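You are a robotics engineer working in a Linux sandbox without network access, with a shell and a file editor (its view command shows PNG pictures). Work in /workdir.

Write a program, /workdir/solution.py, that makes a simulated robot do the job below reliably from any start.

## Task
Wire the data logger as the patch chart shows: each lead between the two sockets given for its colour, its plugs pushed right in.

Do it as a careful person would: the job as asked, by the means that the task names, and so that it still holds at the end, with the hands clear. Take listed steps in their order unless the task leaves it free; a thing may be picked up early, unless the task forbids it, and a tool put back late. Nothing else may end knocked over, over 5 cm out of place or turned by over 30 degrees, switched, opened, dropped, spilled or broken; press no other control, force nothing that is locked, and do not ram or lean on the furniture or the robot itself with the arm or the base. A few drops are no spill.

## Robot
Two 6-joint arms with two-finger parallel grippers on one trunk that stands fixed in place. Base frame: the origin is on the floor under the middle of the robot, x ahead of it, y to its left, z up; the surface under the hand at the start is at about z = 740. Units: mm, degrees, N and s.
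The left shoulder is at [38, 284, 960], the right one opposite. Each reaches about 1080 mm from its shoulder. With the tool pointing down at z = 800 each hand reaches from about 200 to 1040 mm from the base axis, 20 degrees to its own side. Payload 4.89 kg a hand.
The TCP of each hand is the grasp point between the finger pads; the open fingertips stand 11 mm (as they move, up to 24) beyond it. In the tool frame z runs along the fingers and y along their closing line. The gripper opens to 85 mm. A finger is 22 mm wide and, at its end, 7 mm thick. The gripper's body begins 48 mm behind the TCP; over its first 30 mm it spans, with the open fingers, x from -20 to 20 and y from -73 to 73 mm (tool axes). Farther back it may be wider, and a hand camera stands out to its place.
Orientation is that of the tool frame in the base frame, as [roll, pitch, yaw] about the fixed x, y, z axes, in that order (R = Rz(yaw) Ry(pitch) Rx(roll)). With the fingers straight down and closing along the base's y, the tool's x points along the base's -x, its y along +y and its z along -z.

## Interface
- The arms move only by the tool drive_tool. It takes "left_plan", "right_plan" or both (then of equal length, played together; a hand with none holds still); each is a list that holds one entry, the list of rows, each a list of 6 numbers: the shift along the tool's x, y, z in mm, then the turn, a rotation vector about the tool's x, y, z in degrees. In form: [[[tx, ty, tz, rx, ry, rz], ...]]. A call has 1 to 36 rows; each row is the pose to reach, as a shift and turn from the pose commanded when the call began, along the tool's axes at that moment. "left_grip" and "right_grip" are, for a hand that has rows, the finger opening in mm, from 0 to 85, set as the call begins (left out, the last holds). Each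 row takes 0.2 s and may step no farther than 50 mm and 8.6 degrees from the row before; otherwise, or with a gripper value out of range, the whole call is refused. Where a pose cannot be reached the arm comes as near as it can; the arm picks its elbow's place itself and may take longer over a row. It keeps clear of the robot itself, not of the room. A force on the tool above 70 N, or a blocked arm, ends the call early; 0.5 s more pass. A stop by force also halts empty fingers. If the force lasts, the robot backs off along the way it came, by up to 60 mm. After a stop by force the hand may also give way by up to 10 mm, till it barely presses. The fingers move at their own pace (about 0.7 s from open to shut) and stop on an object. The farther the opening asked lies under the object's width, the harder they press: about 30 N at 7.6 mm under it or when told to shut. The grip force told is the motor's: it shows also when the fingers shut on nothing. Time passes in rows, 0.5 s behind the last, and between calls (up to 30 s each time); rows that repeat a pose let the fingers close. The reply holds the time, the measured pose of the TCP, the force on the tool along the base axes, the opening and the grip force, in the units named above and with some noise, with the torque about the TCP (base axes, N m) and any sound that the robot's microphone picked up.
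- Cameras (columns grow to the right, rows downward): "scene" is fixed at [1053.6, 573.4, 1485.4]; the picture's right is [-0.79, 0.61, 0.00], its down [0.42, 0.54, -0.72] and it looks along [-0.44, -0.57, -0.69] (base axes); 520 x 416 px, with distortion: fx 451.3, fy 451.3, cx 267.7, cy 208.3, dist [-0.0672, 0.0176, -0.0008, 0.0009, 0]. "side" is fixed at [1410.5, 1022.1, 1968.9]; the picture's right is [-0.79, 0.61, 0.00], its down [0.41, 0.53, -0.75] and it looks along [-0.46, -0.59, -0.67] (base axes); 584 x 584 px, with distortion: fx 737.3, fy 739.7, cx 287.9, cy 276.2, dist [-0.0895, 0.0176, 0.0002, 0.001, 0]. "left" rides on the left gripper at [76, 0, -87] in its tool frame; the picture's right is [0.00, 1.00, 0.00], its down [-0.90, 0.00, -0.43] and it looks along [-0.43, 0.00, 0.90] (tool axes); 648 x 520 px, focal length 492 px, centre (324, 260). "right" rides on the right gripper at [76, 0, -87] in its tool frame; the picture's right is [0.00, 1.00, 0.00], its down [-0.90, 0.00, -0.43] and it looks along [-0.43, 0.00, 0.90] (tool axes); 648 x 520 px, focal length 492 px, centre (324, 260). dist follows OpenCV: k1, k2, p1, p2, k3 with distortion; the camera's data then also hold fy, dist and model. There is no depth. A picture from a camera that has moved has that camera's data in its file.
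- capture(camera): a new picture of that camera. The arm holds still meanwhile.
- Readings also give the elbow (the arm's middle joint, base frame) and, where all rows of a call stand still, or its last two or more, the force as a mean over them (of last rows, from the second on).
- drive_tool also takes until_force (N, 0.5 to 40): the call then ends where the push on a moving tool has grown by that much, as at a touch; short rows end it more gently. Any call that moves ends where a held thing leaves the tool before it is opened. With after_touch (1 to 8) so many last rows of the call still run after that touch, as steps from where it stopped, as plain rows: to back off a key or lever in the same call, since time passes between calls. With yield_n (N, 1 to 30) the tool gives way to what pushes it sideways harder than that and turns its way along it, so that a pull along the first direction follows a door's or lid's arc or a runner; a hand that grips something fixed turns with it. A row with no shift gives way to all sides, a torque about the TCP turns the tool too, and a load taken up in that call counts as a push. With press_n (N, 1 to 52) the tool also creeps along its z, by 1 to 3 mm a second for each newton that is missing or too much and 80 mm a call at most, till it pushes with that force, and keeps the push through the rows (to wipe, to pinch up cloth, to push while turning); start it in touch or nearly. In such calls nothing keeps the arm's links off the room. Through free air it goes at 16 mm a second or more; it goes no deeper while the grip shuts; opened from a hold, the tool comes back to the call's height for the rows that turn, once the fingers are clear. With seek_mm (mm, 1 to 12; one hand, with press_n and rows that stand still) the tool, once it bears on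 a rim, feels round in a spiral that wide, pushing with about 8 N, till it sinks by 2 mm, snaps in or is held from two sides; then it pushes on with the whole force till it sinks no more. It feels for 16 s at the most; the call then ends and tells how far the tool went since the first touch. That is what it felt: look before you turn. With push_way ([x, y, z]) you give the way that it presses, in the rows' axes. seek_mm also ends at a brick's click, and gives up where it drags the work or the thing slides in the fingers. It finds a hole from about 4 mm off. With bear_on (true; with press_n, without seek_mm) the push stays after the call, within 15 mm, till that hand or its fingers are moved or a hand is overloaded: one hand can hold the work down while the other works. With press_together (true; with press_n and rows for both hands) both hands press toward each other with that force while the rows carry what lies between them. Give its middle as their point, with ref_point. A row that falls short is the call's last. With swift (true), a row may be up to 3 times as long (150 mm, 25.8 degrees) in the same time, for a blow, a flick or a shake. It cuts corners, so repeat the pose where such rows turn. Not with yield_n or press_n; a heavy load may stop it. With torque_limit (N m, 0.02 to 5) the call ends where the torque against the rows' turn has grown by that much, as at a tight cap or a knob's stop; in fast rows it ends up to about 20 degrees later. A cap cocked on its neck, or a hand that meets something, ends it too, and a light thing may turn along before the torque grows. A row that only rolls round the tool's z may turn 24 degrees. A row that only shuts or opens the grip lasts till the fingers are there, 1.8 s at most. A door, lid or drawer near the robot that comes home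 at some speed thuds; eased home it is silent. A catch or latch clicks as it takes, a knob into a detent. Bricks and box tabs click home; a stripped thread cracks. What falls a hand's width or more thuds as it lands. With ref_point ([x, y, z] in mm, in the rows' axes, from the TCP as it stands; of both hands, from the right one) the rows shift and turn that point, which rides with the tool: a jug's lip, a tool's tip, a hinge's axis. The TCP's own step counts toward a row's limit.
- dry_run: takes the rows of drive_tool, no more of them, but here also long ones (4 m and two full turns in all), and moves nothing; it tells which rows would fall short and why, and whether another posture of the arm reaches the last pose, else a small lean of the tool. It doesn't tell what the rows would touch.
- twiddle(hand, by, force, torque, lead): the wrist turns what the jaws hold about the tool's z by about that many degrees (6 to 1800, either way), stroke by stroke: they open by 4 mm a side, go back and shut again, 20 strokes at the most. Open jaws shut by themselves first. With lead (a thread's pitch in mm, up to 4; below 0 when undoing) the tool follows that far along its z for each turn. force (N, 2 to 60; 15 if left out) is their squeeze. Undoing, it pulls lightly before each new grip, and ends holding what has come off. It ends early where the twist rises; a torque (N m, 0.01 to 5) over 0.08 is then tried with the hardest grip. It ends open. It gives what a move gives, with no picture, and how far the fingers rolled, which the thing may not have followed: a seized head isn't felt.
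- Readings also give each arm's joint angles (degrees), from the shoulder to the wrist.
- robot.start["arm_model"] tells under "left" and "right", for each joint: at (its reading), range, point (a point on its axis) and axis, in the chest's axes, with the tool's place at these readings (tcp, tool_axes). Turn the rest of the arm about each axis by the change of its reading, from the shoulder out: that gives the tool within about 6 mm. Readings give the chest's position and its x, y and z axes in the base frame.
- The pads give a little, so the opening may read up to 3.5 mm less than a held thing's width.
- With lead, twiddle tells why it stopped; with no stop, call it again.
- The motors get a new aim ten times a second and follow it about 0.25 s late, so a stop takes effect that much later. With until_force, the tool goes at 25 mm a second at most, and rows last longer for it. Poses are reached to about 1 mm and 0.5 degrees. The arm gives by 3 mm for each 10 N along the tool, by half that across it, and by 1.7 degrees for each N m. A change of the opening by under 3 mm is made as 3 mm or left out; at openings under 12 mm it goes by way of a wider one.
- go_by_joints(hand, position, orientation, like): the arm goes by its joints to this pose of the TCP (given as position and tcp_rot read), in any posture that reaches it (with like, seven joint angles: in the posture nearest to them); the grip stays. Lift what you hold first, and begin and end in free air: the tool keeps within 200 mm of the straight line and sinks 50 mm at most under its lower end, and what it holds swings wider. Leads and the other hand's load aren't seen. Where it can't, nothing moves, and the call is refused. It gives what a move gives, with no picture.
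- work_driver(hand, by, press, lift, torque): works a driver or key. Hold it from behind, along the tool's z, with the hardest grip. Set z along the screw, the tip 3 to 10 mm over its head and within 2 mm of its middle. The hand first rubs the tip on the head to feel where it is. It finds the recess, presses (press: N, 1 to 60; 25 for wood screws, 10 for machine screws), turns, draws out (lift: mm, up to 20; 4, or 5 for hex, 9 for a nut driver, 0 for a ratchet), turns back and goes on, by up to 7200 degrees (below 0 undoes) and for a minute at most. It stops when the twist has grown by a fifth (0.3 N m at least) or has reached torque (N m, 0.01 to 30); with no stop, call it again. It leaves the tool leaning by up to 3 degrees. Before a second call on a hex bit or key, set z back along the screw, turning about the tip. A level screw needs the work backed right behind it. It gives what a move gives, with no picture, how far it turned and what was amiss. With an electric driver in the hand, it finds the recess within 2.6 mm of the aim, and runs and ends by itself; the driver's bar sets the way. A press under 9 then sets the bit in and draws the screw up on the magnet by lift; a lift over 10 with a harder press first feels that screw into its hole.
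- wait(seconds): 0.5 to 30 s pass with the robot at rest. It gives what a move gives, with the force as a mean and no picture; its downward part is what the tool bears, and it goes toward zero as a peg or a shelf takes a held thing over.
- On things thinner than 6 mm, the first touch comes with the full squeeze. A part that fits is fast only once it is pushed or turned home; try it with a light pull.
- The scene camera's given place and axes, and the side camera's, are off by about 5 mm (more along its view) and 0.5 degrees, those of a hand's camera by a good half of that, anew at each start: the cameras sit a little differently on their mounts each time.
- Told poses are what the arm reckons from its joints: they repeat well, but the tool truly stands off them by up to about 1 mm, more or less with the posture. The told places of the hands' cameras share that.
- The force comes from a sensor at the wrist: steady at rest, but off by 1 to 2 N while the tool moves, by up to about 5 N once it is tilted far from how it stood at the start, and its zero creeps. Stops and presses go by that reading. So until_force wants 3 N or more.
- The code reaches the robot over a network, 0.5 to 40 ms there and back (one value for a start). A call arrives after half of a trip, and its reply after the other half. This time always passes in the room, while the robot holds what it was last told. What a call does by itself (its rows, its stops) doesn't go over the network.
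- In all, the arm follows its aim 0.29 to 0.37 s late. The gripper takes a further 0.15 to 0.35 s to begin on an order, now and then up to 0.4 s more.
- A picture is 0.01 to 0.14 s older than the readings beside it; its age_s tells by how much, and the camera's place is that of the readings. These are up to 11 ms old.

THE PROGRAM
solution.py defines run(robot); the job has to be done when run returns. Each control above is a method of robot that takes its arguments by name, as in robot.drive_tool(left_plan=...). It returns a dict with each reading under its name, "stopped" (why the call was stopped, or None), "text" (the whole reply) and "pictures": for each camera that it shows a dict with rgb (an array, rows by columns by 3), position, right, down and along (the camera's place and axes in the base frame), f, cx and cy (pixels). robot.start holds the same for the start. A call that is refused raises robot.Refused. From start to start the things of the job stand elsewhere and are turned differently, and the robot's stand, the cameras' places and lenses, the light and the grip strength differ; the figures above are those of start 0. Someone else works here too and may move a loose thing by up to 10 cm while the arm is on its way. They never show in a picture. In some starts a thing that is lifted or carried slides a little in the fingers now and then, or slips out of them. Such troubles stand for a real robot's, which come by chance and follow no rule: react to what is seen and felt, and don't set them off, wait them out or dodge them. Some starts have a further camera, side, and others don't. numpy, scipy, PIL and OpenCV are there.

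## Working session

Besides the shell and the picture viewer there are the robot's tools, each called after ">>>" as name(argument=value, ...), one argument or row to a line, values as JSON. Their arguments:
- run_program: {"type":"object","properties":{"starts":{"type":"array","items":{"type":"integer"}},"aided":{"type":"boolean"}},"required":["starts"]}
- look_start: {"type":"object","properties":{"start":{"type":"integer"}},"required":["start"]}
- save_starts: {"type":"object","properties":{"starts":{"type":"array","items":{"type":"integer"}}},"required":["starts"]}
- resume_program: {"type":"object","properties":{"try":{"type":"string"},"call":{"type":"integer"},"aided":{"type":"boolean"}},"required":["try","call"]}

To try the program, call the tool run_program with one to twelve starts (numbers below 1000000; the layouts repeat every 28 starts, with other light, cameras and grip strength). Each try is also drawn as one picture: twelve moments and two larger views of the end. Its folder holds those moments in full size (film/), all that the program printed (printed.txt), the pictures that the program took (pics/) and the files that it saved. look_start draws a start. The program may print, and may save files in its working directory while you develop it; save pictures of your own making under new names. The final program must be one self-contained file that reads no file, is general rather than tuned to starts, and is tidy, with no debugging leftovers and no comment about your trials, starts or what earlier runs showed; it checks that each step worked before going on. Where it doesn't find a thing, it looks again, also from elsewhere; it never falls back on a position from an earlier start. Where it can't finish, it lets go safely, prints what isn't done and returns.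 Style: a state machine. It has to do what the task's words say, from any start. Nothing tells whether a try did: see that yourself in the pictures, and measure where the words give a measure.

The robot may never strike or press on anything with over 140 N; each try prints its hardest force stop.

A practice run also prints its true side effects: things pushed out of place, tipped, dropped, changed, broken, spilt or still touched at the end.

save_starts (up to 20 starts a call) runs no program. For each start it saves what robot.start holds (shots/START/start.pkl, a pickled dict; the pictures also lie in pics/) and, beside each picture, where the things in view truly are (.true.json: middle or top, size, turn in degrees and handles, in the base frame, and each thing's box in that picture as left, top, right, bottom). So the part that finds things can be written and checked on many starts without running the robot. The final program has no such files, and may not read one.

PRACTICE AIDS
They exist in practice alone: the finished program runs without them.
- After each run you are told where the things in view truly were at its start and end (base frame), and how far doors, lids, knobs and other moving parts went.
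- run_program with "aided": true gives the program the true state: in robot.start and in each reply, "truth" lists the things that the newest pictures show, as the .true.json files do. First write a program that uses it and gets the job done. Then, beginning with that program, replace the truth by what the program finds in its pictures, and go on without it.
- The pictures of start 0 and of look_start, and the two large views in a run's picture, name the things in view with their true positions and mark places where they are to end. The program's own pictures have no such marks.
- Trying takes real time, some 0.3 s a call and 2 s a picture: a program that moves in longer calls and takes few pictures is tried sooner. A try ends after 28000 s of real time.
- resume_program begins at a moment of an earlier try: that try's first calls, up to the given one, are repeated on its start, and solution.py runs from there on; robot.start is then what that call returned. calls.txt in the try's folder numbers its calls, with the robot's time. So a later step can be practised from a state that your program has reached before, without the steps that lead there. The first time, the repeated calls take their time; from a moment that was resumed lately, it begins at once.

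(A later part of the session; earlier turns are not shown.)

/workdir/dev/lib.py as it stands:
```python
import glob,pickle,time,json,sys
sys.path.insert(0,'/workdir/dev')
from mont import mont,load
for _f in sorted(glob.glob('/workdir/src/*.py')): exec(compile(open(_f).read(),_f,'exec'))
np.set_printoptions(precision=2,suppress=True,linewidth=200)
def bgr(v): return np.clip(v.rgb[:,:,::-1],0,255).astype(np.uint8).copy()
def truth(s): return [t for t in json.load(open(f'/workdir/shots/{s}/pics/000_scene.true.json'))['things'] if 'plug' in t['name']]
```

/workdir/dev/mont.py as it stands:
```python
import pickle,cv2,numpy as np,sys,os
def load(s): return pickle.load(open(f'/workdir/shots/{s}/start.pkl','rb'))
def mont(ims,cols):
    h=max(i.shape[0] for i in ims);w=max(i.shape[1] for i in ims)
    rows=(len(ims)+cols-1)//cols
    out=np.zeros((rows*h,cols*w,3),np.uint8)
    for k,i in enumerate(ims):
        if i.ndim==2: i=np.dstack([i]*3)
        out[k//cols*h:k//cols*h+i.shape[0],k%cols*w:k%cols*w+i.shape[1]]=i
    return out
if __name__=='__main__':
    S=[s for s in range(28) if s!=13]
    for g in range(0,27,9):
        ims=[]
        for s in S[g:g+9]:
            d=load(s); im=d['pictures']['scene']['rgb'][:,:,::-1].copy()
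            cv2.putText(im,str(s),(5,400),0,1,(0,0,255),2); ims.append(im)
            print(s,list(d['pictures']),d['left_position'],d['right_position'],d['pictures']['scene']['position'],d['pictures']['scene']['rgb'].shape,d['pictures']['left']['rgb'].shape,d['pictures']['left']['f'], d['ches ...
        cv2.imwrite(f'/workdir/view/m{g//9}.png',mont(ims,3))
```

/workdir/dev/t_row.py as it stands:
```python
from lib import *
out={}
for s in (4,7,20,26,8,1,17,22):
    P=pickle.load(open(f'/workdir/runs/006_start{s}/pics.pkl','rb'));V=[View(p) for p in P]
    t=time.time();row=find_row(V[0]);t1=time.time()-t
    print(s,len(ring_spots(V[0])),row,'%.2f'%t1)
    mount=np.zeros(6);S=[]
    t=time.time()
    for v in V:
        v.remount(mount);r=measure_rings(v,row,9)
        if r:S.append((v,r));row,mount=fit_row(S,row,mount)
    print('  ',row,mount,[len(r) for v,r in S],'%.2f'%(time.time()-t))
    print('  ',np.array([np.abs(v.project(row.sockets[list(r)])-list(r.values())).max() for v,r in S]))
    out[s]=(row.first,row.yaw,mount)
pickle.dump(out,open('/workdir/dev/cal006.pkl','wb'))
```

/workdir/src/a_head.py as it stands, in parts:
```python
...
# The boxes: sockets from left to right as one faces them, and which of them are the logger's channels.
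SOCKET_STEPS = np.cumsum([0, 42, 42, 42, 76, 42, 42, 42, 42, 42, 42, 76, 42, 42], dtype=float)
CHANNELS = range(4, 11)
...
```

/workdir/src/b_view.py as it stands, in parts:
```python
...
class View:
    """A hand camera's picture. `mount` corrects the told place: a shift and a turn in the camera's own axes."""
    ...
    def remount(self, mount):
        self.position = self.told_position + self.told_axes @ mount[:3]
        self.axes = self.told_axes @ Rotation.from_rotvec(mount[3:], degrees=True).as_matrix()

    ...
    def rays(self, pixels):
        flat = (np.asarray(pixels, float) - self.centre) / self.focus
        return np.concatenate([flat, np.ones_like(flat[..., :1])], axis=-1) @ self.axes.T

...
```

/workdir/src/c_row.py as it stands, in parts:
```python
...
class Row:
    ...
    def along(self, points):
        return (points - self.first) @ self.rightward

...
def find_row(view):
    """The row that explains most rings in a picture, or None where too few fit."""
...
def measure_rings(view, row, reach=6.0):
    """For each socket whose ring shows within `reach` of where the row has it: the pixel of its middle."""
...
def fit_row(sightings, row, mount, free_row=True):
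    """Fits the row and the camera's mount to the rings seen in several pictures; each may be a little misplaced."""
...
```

```bash
cd /workdir/dev; cat > t_row2.py <<'E'
from lib import *
for s in (4,7,20,26,8,1,17,22):
    P=pickle.load(open(f'/workdir/runs/006_start{s}/pics.pkl','rb'));V=[View(p) for p in P]
    row=find_row(V[0]);mount=np.zeros(6);S=[]
    for v in V:
        v.remount(mount);r=measure_rings(v,row,9)
        if r:S.append((v,r));row,mount=fit_row(S,row,mount)
    print(s,row,mount)
    for v,r in S:
        res=np.full((14,2),np.nan)
        for i,px in r.items():
            ray=v.rays(px);t=((row.first-v.position)@row.inward)/(ray@row.inward);p=v.position+t*ray
            res[i]=row.along(p)-SOCKET_STEPS[i],p[2]-row.first[2]
        if s in (4,26):print('  a',res[:,0]);print('  z',res[:,1])
E
python3 t_row2.py
```

```text
4 Row(first=array([1027.42, -188.21,  772.39]), yaw=np.float64(-90.14080380045692)) [ 0.03  0.75  2.9   0.1  -0.08  0.02]
  a [-0.11 -0.    0.03  0.01 -0.05 -0.07 -0.16 -0.15 -0.16 -0.29 -0.38  0.59  0.45  0.37]
  z [ 0.03  0.    0.01 -0.06 -0.1  -0.12 -0.17 -0.25 -0.29 -0.36 -0.39 -0.52 -0.55 -0.6 ]
  a [  nan -0.75   nan   nan -0.53 -0.62 -0.62 -0.69 -0.76 -0.88 -1.08   nan   nan -0.77]
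  z [  nan -0.01   nan   nan  0.05  0.08  0.14  0.18  0.23  0.26  0.28   nan   nan  0.3 ]
  a [-0.36 -0.22 -0.18 -0.13 -0.16 -0.25 -0.28 -0.37 -0.47   nan   nan   nan   nan   nan]
  z [-0.34 -0.36 -0.37 -0.38 -0.38 -0.42 -0.41 -0.42 -0.42   nan   nan   nan   nan   nan]
  a [  nan   nan   nan   nan  0.04 -0.06 -0.09 -0.18 -0.27 -0.36 -0.58  0.19   nan   nan]
  z [  nan   nan   nan   nan -0.16 -0.16 -0.15 -0.15 -0.09 -0.07 -0.05 -0.04   nan   nan]
  a [ nan  nan  nan  nan  nan  nan  nan  nan 0.4  0.3  0.11 0.92 0.73 0.54]
  z [ nan  nan  nan  nan  nan  nan  nan  nan 0.62 0.6  0.6  0.56 0.55 0.53]
  a [ nan  nan  nan  nan  nan  nan  nan  nan  nan  nan 0.65 1.43 1.19 0.96]
  z [ nan  nan  nan  nan  nan  nan  nan  nan  nan  nan 1.17 1.17 1.17 1.16]
  a [  nan   nan   nan   nan -0.24 -0.22 -0.19 -0.21 -0.23 -0.32 -0.51  0.25   nan   nan]
  z [  nan   nan   nan   nan -0.45 -0.4  -0.32 -0.25 -0.2  -0.12 -0.05  0.05   nan   nan]
  a [-0.4  -0.23 -0.14 -0.08 -0.03 -0.1  -0.11 -0.17   nan   nan   nan   nan   nan   nan]
  z [-0.84 -0.83 -0.81 -0.79 -0.75 -0.76 -0.71 -0.67   nan   nan   nan   nan   nan   nan]
7 Row(first=array([1023.83, -187.63,  772.05]), yaw=np.float64(-90.12465716379512)) [ 0.02  1.64 -3.27 -0.11 -0.16 -0.07]
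20 Row(first=array([1026.05, -188.22,  771.49]), yaw=np.float64(-90.15255102754566)) [ 0.24 -1.88 -1.12  0.14  0.11  0.22]
26 Row(first=array([1028.8 ,  -38.29,  772.08]), yaw=np.float64(-90.15343864962097)) [-0.05 -0.08  2.78  0.24  0.13  0.23]
  a [-1.01 -0.8  -0.73 -0.65 -0.63 -0.69 -0.64 -0.59 -0.62 -0.76 -0.85  0.02 -0.07 -0.19]
  z [-0.21 -0.27 -0.29 -0.34 -0.45 -0.35 -0.27 -0.33 -0.35 -0.46 -0.58 -0.51 -0.43 -0.51]
  a [  nan   nan   nan   nan -0.62 -0.72 -0.76 -0.79 -0.93 -1.03 -1.28   nan   nan -1.07]
  z [ nan  nan  nan  nan 0.19 0.21 0.2  0.15 0.19 0.15 0.16  nan  nan 0.22]
  a [-0.51 -0.38 -0.32 -0.27 -0.31 -0.4  -0.49 -0.58 -0.72   nan   nan   nan   nan   nan]
  z [-0.39 -0.34 -0.33 -0.36 -0.33 -0.31 -0.31 -0.31 -0.28   nan   nan   nan   nan   nan]
  a [  nan   nan   nan   nan  0.08  0.03 -0.02 -0.03 -0.1  -0.23 -0.4   0.39   nan   nan]
  z [  nan   nan   nan   nan -0.06 -0.04 -0.02 -0.06 -0.01 -0.01 -0.02 -0.02   nan   nan]
  a [ nan  nan  nan  nan  nan  nan  nan  nan 0.41 0.29 0.07 0.83 0.63 0.38]
  z [ nan  nan  nan  nan  nan  nan  nan  nan 0.64 0.63 0.66 0.63 0.64 0.63]
  a [ nan  nan  nan  nan  nan  nan  nan  nan  nan  nan 0.57 1.41 1.26 1.09]
  z [ nan  nan  nan  nan  nan  nan  nan  nan  nan  nan 0.6  0.67 0.72 0.75]
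  a [  nan   nan   nan   nan  0.26  0.23  0.19  0.19  0.15  0.08 -0.09  0.8    nan   nan]
  z [  nan   nan   nan   nan -0.45 -0.42 -0.4  -0.38 -0.32 -0.29 -0.25 -0.26   nan   nan]
  a [  nan -0.09 -0.03  0.03  0.02 -0.05 -0.13 -0.22   nan   nan   nan   nan   nan   nan]
  z [  nan -0.51 -0.48 -0.44 -0.31 -0.26 -0.2  -0.18   nan   nan   nan   nan   nan   nan]
8 Row(first=array([982.23,  12.85, 772.46]), yaw=np.float64(-90.05315563811976)) [ 0.01 -2.07  0.56 -0.07 -0.1   0.33]
1 Row(first=array([977.86, -88.14, 771.81]), yaw=np.float64(-90.17094309780013)) [0.08 1.95 4.1  0.12 0.14 0.2 ]
17 Row(first=array([974.41, -88.5 , 772.04]), yaw=np.float64(-90.18099515170606)) [ 0.29 -1.4  -4.92 -0.23  0.11  0.02]
22 Row(first=array([982.22, -88.32, 772.34]), yaw=np.float64(-90.17255844273882)) [-0.01  0.09  3.96  0.33 -0.01  0.19]
```

```bash
cd /workdir/dev; sed -i 's/42, 42, 42, 76, 42, 42\], dtype/42, 42, 42, 77, 42, 42], dtype/' ../src/a_head.py; grep -n SOCKET_STEPS ../src/a_head.py; python3 t_row.py | grep -v "^[0-9]"; cat > v.py <<'E'
from lib import *
s=int(sys.argv[1]);idx=[int(a) for a in sys.argv[2:]]
P=pickle.load(open(f'/workdir/runs/006_start{s}/pics.pkl','rb'))
cv2.imwrite('/workdir/view/a.png',mont([bgr(View(P[i])) for i in idx],2))
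E
python3 v.py 4 0 1 2 3
```

```text
19:SOCKET_STEPS = np.cumsum([0, 42, 42, 42, 76, 42, 42, 42, 42, 42, 42, 77, 42, 42], dtype=float)
   Row(first=array([1027.47, -187.8 ,  772.64]), yaw=np.float64(-89.99338663247535)) [-0.01  0.61  2.23  0.13 -0.03 -0.07] [14, 9, 9, 8, 6, 4, 8, 8] 0.80
   [0.32 0.14 0.16 0.18 0.11 0.33 0.46 0.13]
   Row(first=array([1023.95, -187.05,  772.15]), yaw=np.float64(-89.96245037149893)) [ 0.01  1.63 -3.92 -0.08 -0.12 -0.18] [14, 10, 9, 8, 6, 5, 8, 8] 0.73
   [0.15 0.54 0.28 0.22 0.2  0.18 0.21 0.45]
   Row(first=array([1026.36, -187.69,  771.57]), yaw=np.float64(-89.97987720268002)) [ 0.03 -2.02 -1.75  0.16  0.16  0.1 ] [14, 11, 9, 8, 6, 5, 8, 8] 0.86
   [0.12 0.17 0.23 0.21 0.49 0.29 0.24 0.19]
   Row(first=array([1028.71,  -37.88,  772.33]), yaw=np.float64(-90.00430232015918)) [-0.02 -0.22  2.13  0.29  0.19  0.13] [14, 8, 9, 8, 6, 4, 8, 8] 0.86
   [0.24 0.36 0.36 0.22 0.24 0.34 0.6  0.58]
   Row(first=array([982.46,  13.12, 772.5 ]), yaw=np.float64(-89.88826980191052)) [ 0.04 -2.56  0.25 -0.08 -0.09  0.2 ] [14, 10, 8, 8, 7, 6, 7, 7] 1.01
   [0.17 0.28 0.98 0.45 0.23 0.29 0.34 0.46]
   Row(first=array([978.29, -87.79, 771.94]), yaw=np.float64(-89.99760309787746)) [0.01 1.55 3.69 0.12 0.14 0.07] [14, 10, 8, 8, 7, 6, 7, 7] 0.88
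   [0.16 0.35 0.23 0.41 0.34 0.32 0.33 0.39]
   Row(first=array([974.9 , -88.2 , 772.19]), yaw=np.float64(-90.01221148222125)) [ 0.09 -1.84 -5.32 -0.22  0.12 -0.11] [14, 11, 8, 9, 8, 6, 7, 7] 1.02
   [0.39 0.63 0.33 0.41 0.58 0.72 0.4  0.68]
   Row(first=array([982.53, -88.03, 772.5 ]), yaw=np.float64(-90.00780098679893)) [-0.   -0.38  3.53  0.33 -0.01  0.06] [14, 10, 8, 8, 7, 5, 7, 7] 0.83
   [0.18 0.31 0.26 0.36 0.13 0.27 0.48 0.23]
```

View /workdir/view/a.png

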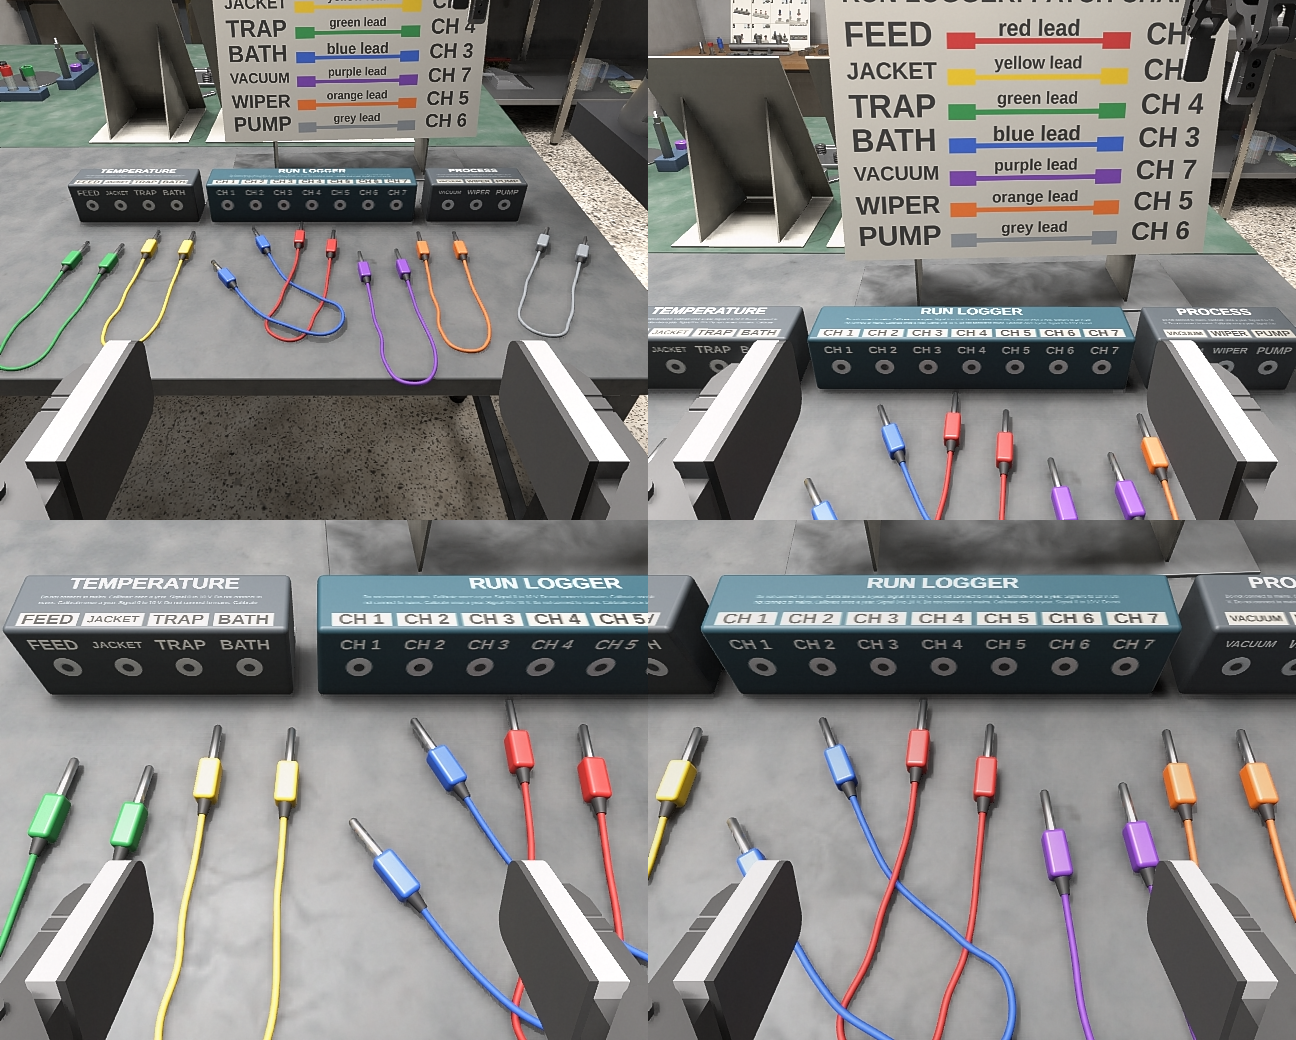

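```bash
cd /workdir/dev; cat > t.py <<'E'
from lib import *
for s in range(28):
    if s==13: continue
    d=load(s);T=truth(s);c=np.array([t['centre'] for t in T])
    print(s,d['left_position'],d['right_position'],d['right_tcp_rot'],'plugs x %.0f..%.0f y %.0f..%.0f'%(c[:,0].min(),c[:,0].max(),c[:,1].min(),c[:,1].max()))
ims=[]
for s in (0,8,26,22,4,2):
    ims.append(load(s)['pictures']['scene']['rgb'][:,:,::-1])
cv2.imwrite('/workdir/view/a.png',mont(ims,3))
E
python3 t.py
```

```text
0 [519.9, 211.1, 1068.1] [514.5, -223.2, 1014.8] [-180.0, 0.0, -180.0] plugs x 520..974 y -36..77
1 [622.0, 294.1, 1097.4] [524.9, -196.3, 1051.0] [-180.0, 0.0, 180.0] plugs x 524..966 y -1..106
2 [516.5, 218.3, 1097.0] [535.8, -163.7, 1057.6] [-180.0, 0.0, 179.9] plugs x 528..1010 y -33..34
3 [619.2, 290.4, 1111.8] [534.5, -169.6, 1013.2] [-180.0, 0.0, -180.0] plugs x 525..976 y -29..-1
4 [540.8, 147.6, 1053.6] [491.6, -269.5, 1024.9] [-180.0, 0.0, -180.0] plugs x 578..1023 y -144..-55
5 [557.7, 224.1, 1024.2] [530.3, -182.6, 1076.8] [180.0, 0.0, 180.0] plugs x 514..1002 y -35..66
6 [588.8, 331.4, 1076.5] [518.9, -212.7, 1074.8] [180.0, 0.0, -180.0] plugs x 523..1015 y 17..87
7 [651.9, 215.9, 1077.2] [672.4, -332.6, 1093.8] [180.0, 0.0, 180.0] plugs x 556..1025 y -135..-33
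8 [687.2, 391.4, 1019.4] [547.5, -115.8, 1009.1] [-179.9, 0.0, -179.8] plugs x 524..1016 y 90..141
9 [633.5, 324.5, 1098.1] [429.2, -201.5, 1009.9] [-180.0, -0.1, -180.0] plugs x 514..969 y -35..95
10 [507.9, 235.2, 1093.0] [538.7, -156.5, 1021.3] [180.0, 0.0, -180.0] plugs x 525..972 y 15..67
11 [615.2, 297.3, 1105.7] [601.7, -291.9, 1112.6] [180.0, 0.0, -180.0] plugs x 526..991 y -24..46
12 [603.3, 402.1, 1017.5] [532.4, -176.3, 1098.0] [180.0, 0.0, 180.0] plugs x 503..1008 y 32..61
14 [651.4, 411.1, 1032.6] [524.3, -198.9, 1065.9] [179.9, -0.1, -179.9] plugs x 531..996 y 18..104
15 [698.0, 377.5, 1048.1] [514.9, -221.8, 1074.6] [180.0, 0.1, -179.9] plugs x 522..998 y -6..59
16 [594.2, 322.9, 1054.7] [363.3, -136.8, 1045.6] [-180.0, 0.0, 180.0] plugs x 510..1032 y 19..50
17 [588.7, 306.6, 1011.1] [537.0, -162.6, 1024.9] [-179.9, 0.2, -179.9] plugs x 592..972 y -34..72
18 [512.8, 225.5, 1088.4] [427.5, -205.4, 1037.3] [180.0, 0.0, -180.0] plugs x 525..1002 y -22..71
19 [584.1, 307.4, 1070.8] [369.7, -116.9, 1044.3] [180.0, 0.0, -180.0] plugs x 518..1017 y 73..136
20 [537.5, 159.3, 1103.9] [482.7, -284.9, 1029.3] [-180.0, 0.0, -180.0] plugs x 567..966 y -132..-12
21 [582.9, 292.3, 1070.0] [441.1, -175.3, 1055.8] [-180.0, 0.1, 180.0] plugs x 513..996 y -18..47
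22 [550.1, 326.6, 1084.8] [521.2, -206.6, 1047.6] [180.0, 0.0, 180.0] plugs x 518..981 y -35..70
23 [628.7, 298.3, 1050.8] [620.3, -252.9, 1095.4] [-179.9, 0.1, 179.9] plugs x 508..989 y -27..109
24 [601.7, 381.4, 1021.7] [541.1, -146.3, 1010.6] [180.0, 0.0, 180.0] plugs x 505..968 y 19..86
25 [575.9, 278.7, 1052.1] [551.0, -221.0, 1077.0] [180.0, -0.1, 180.0] plugs x 582..1035 y -17..83
26 [640.8, 362.7, 1094.3] [534.5, -170.5, 1066.0] [180.0, 0.0, 179.9] plugs x 581..1022 y 15..128
27 [535.6, 298.9, 1042.2] [518.4, -214.1, 1014.6] [-180.0, 0.0, -180.0] plugs x 548..997 y -33..50
```

View /workdir/view/a.png

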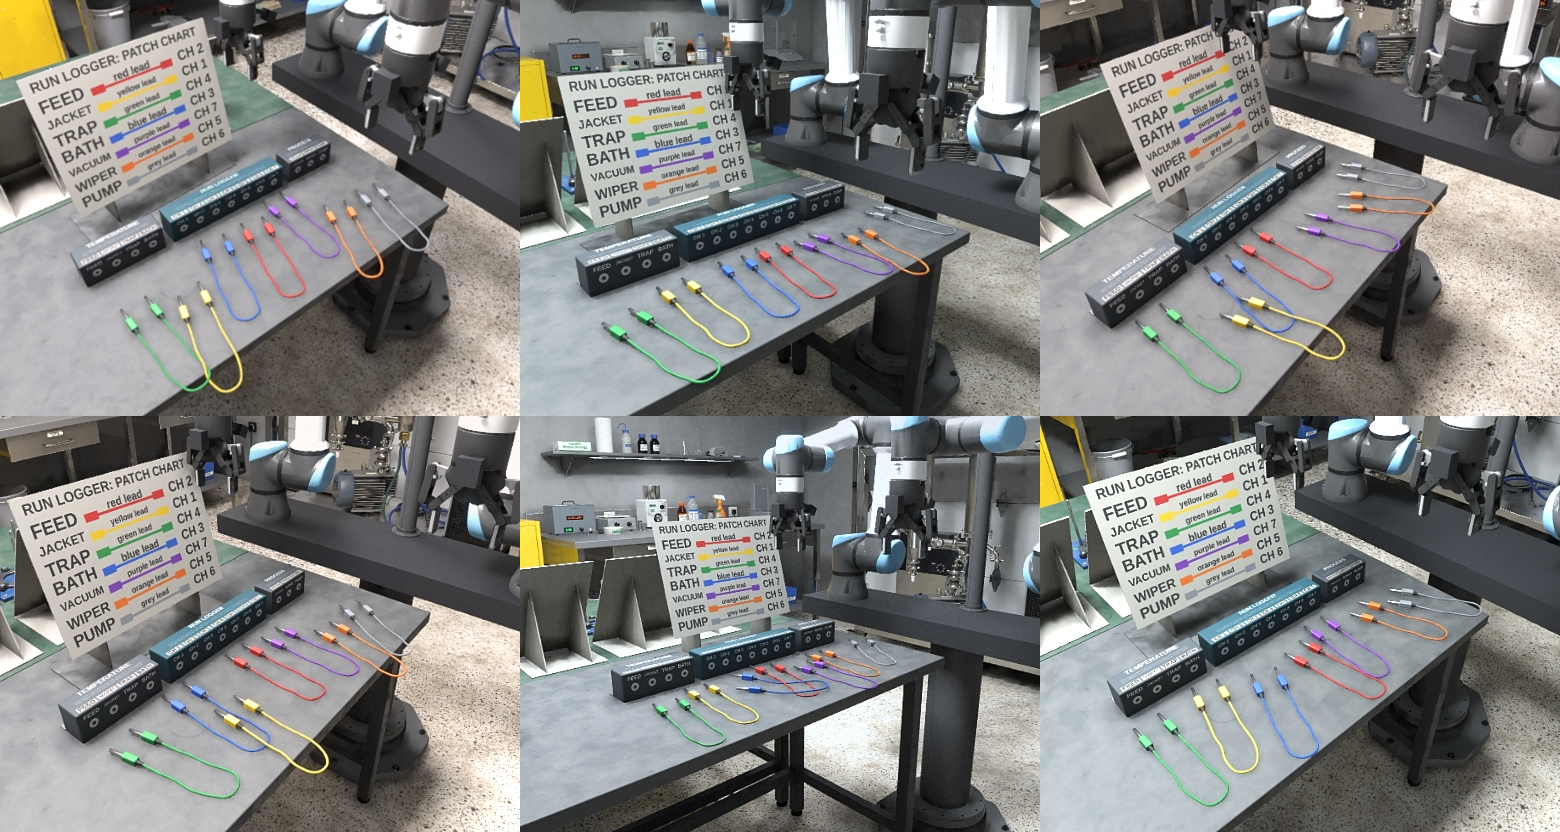

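```bash
cd /workdir/dev; cat > v2.py <<'E'
from lib import *
ims=[]
for s in (4,7,20,26,8,1,17,22):
    P=pickle.load(open(f'/workdir/runs/006_start{s}/pics.pkl','rb'))
    ims.append(bgr(View(P[5]))[0:400,100:648])
cv2.imwrite('/workdir/view/a.png',mont(ims,3))
E
python3 v2.py
```

```text
(no output)
```

View /workdir/view/a.png

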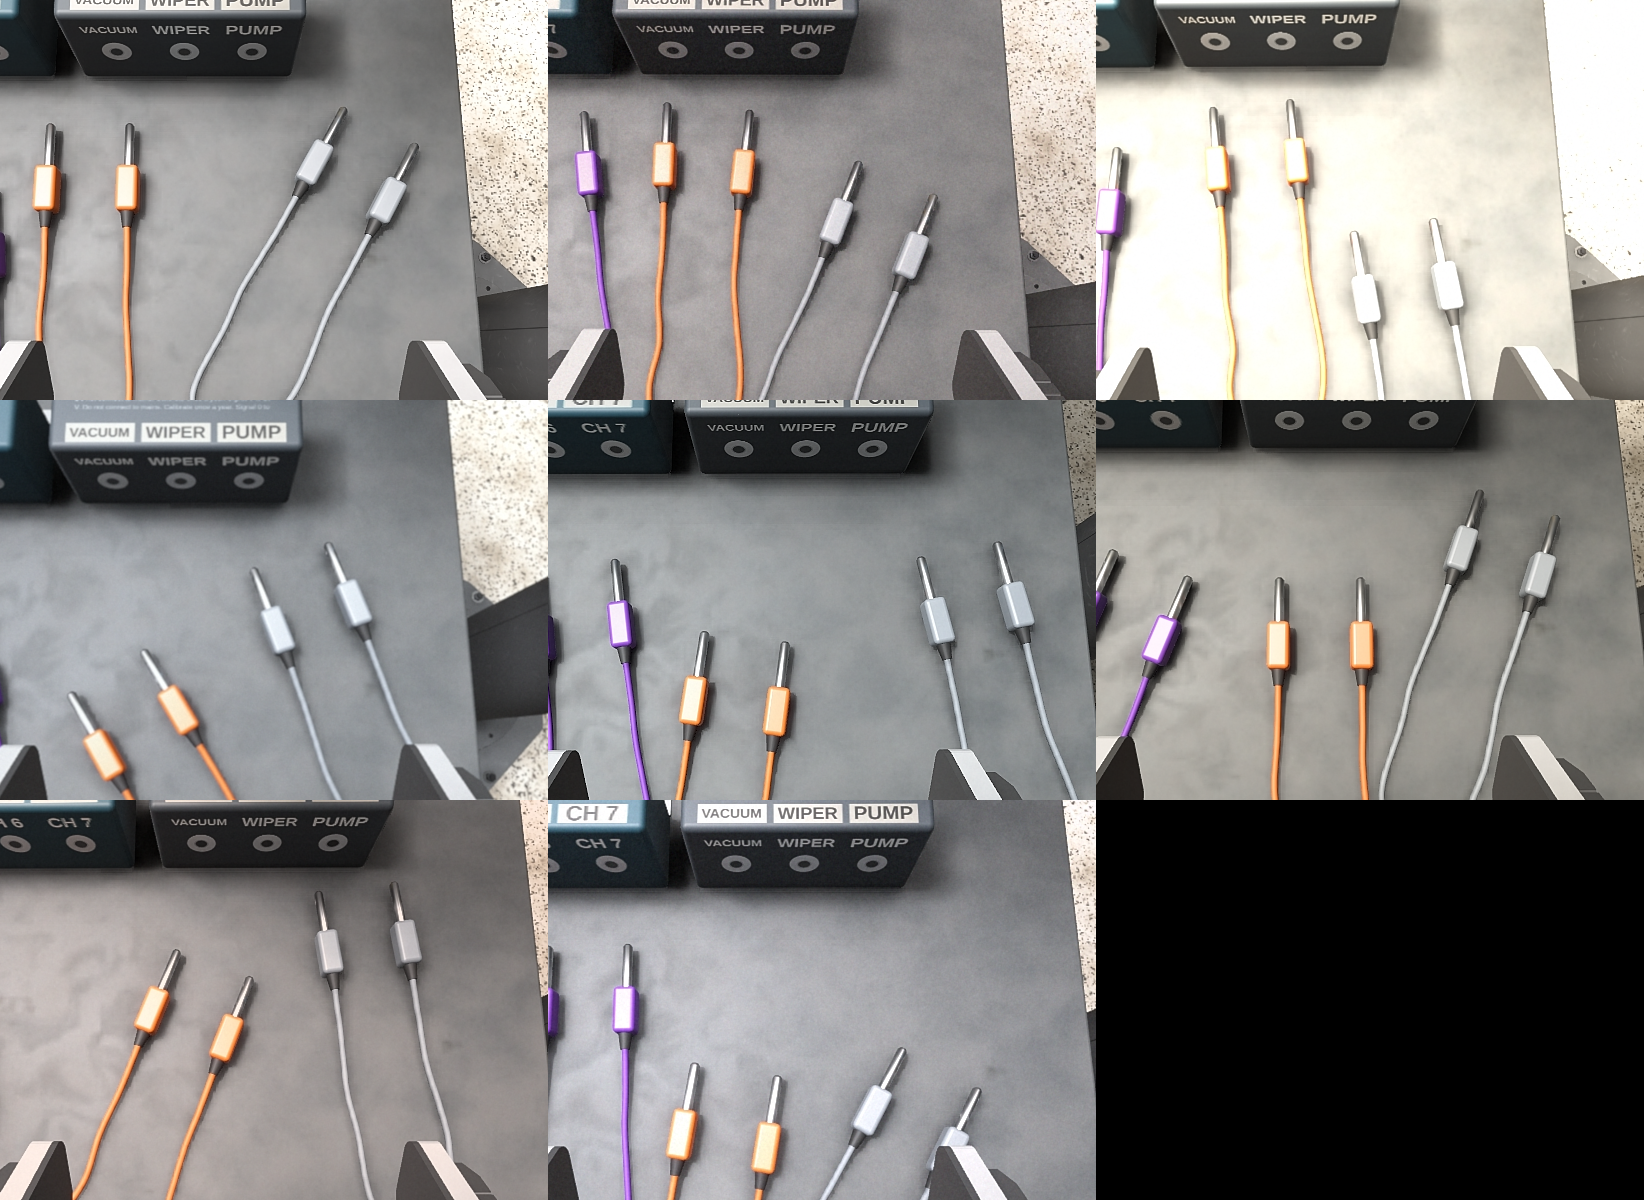

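```bash
cd /workdir/dev; cat > v3.py <<'E'
from lib import *
P=pickle.load(open('/workdir/runs/007_start0/pics.pkl','rb'));Q=pickle.load(open('/workdir/runs/005_start0/pics.pkl','rb'))
print(len(P),len(Q))
ims=[bgr(View(p)) for p in (P[0],P[2],P[4],P[7],P[10],P[14])]
cv2.imwrite('/workdir/view/a.png',mont(ims,3))
E
python3 v3.py
```

```text
15 16
```

View /workdir/view/a.png

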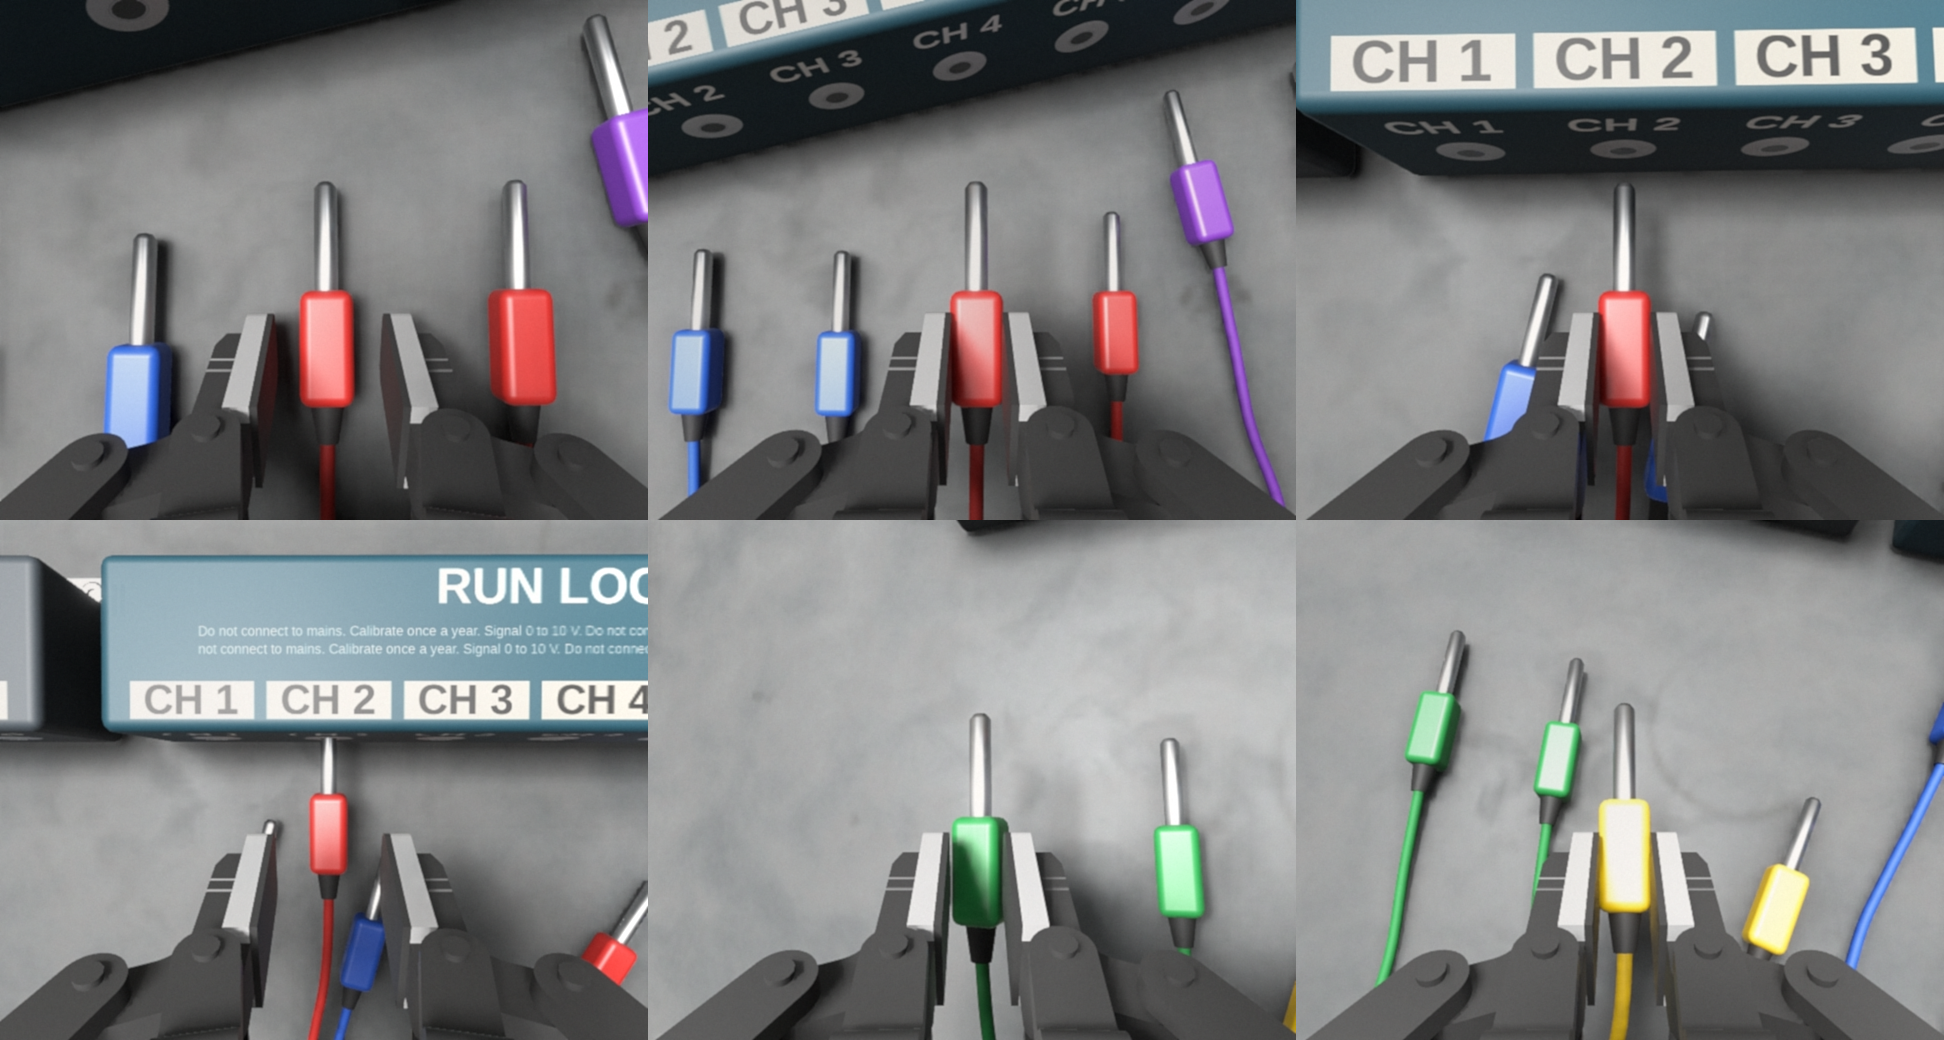

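```bash
cd /workdir/dev; grep -v "^left\|^right" ../runs/007_start0/printed.txt | head -30; cat > v3.py <<'E'
from lib import *
P=pickle.load(open('/workdir/runs/007_start0/pics.pkl','rb'));Q=pickle.load(open('/workdir/runs/004_start0/pics.pkl','rb'))
print(len(P),len(Q))
ims=[cv2.resize(bgr(View(p))[170:470,280:380],None,fx=3,fy=3,interpolation=cv2.INTER_CUBIC) for p in (P[0],P[2],P[10],P[14])]
cv2.imwrite('/workdir/view/a.png',mont(ims,4))
E
python3 v3.py
```

```text
[([664.0, -9.0, 797.0], 166.0, 90), ([614.0, 3.0, 747.0], 166.0, 90)]
OFF (0, 0)
   depth 9.939977007465984
OFF (2, 0)
   depth 10.139977007465987
OFF (2.7, 0)
   depth 0.8399770074659898
OFF (3.5, 0)
   depth -0.860022992534013
OFF (0, 2)
   depth 1.5399770074659855
OFF (0, 2.7)
   depth 0.5399770074659855
OFF (0, 3.5)
   depth 0.23997700746598838
OFF (0, -2)
   depth 10.239977007465988
OFF (0, -2.7)
   depth 10.439977007465984
OFF (0, -3.5)
   depth 0.8399770074659898
OFF (-2.7, 0)
   depth -0.46002299253401446
SEEK
time: 64.3
the left tool went since the first touch: [0.2, -12.9, 0.4]
chest position: [-0.0, -0.0, 960.0]
chest axes: [[1.0, -0.0002, 0.0], [0.0002, 1.0, -0.0001], [0.0, 0.0001, 1.0]]
stopped in row 2 (left hand): it sank and bears again, or is held from two sides; the commanded pose is now the measured one
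   depth 14.439977007465984
15 9
```

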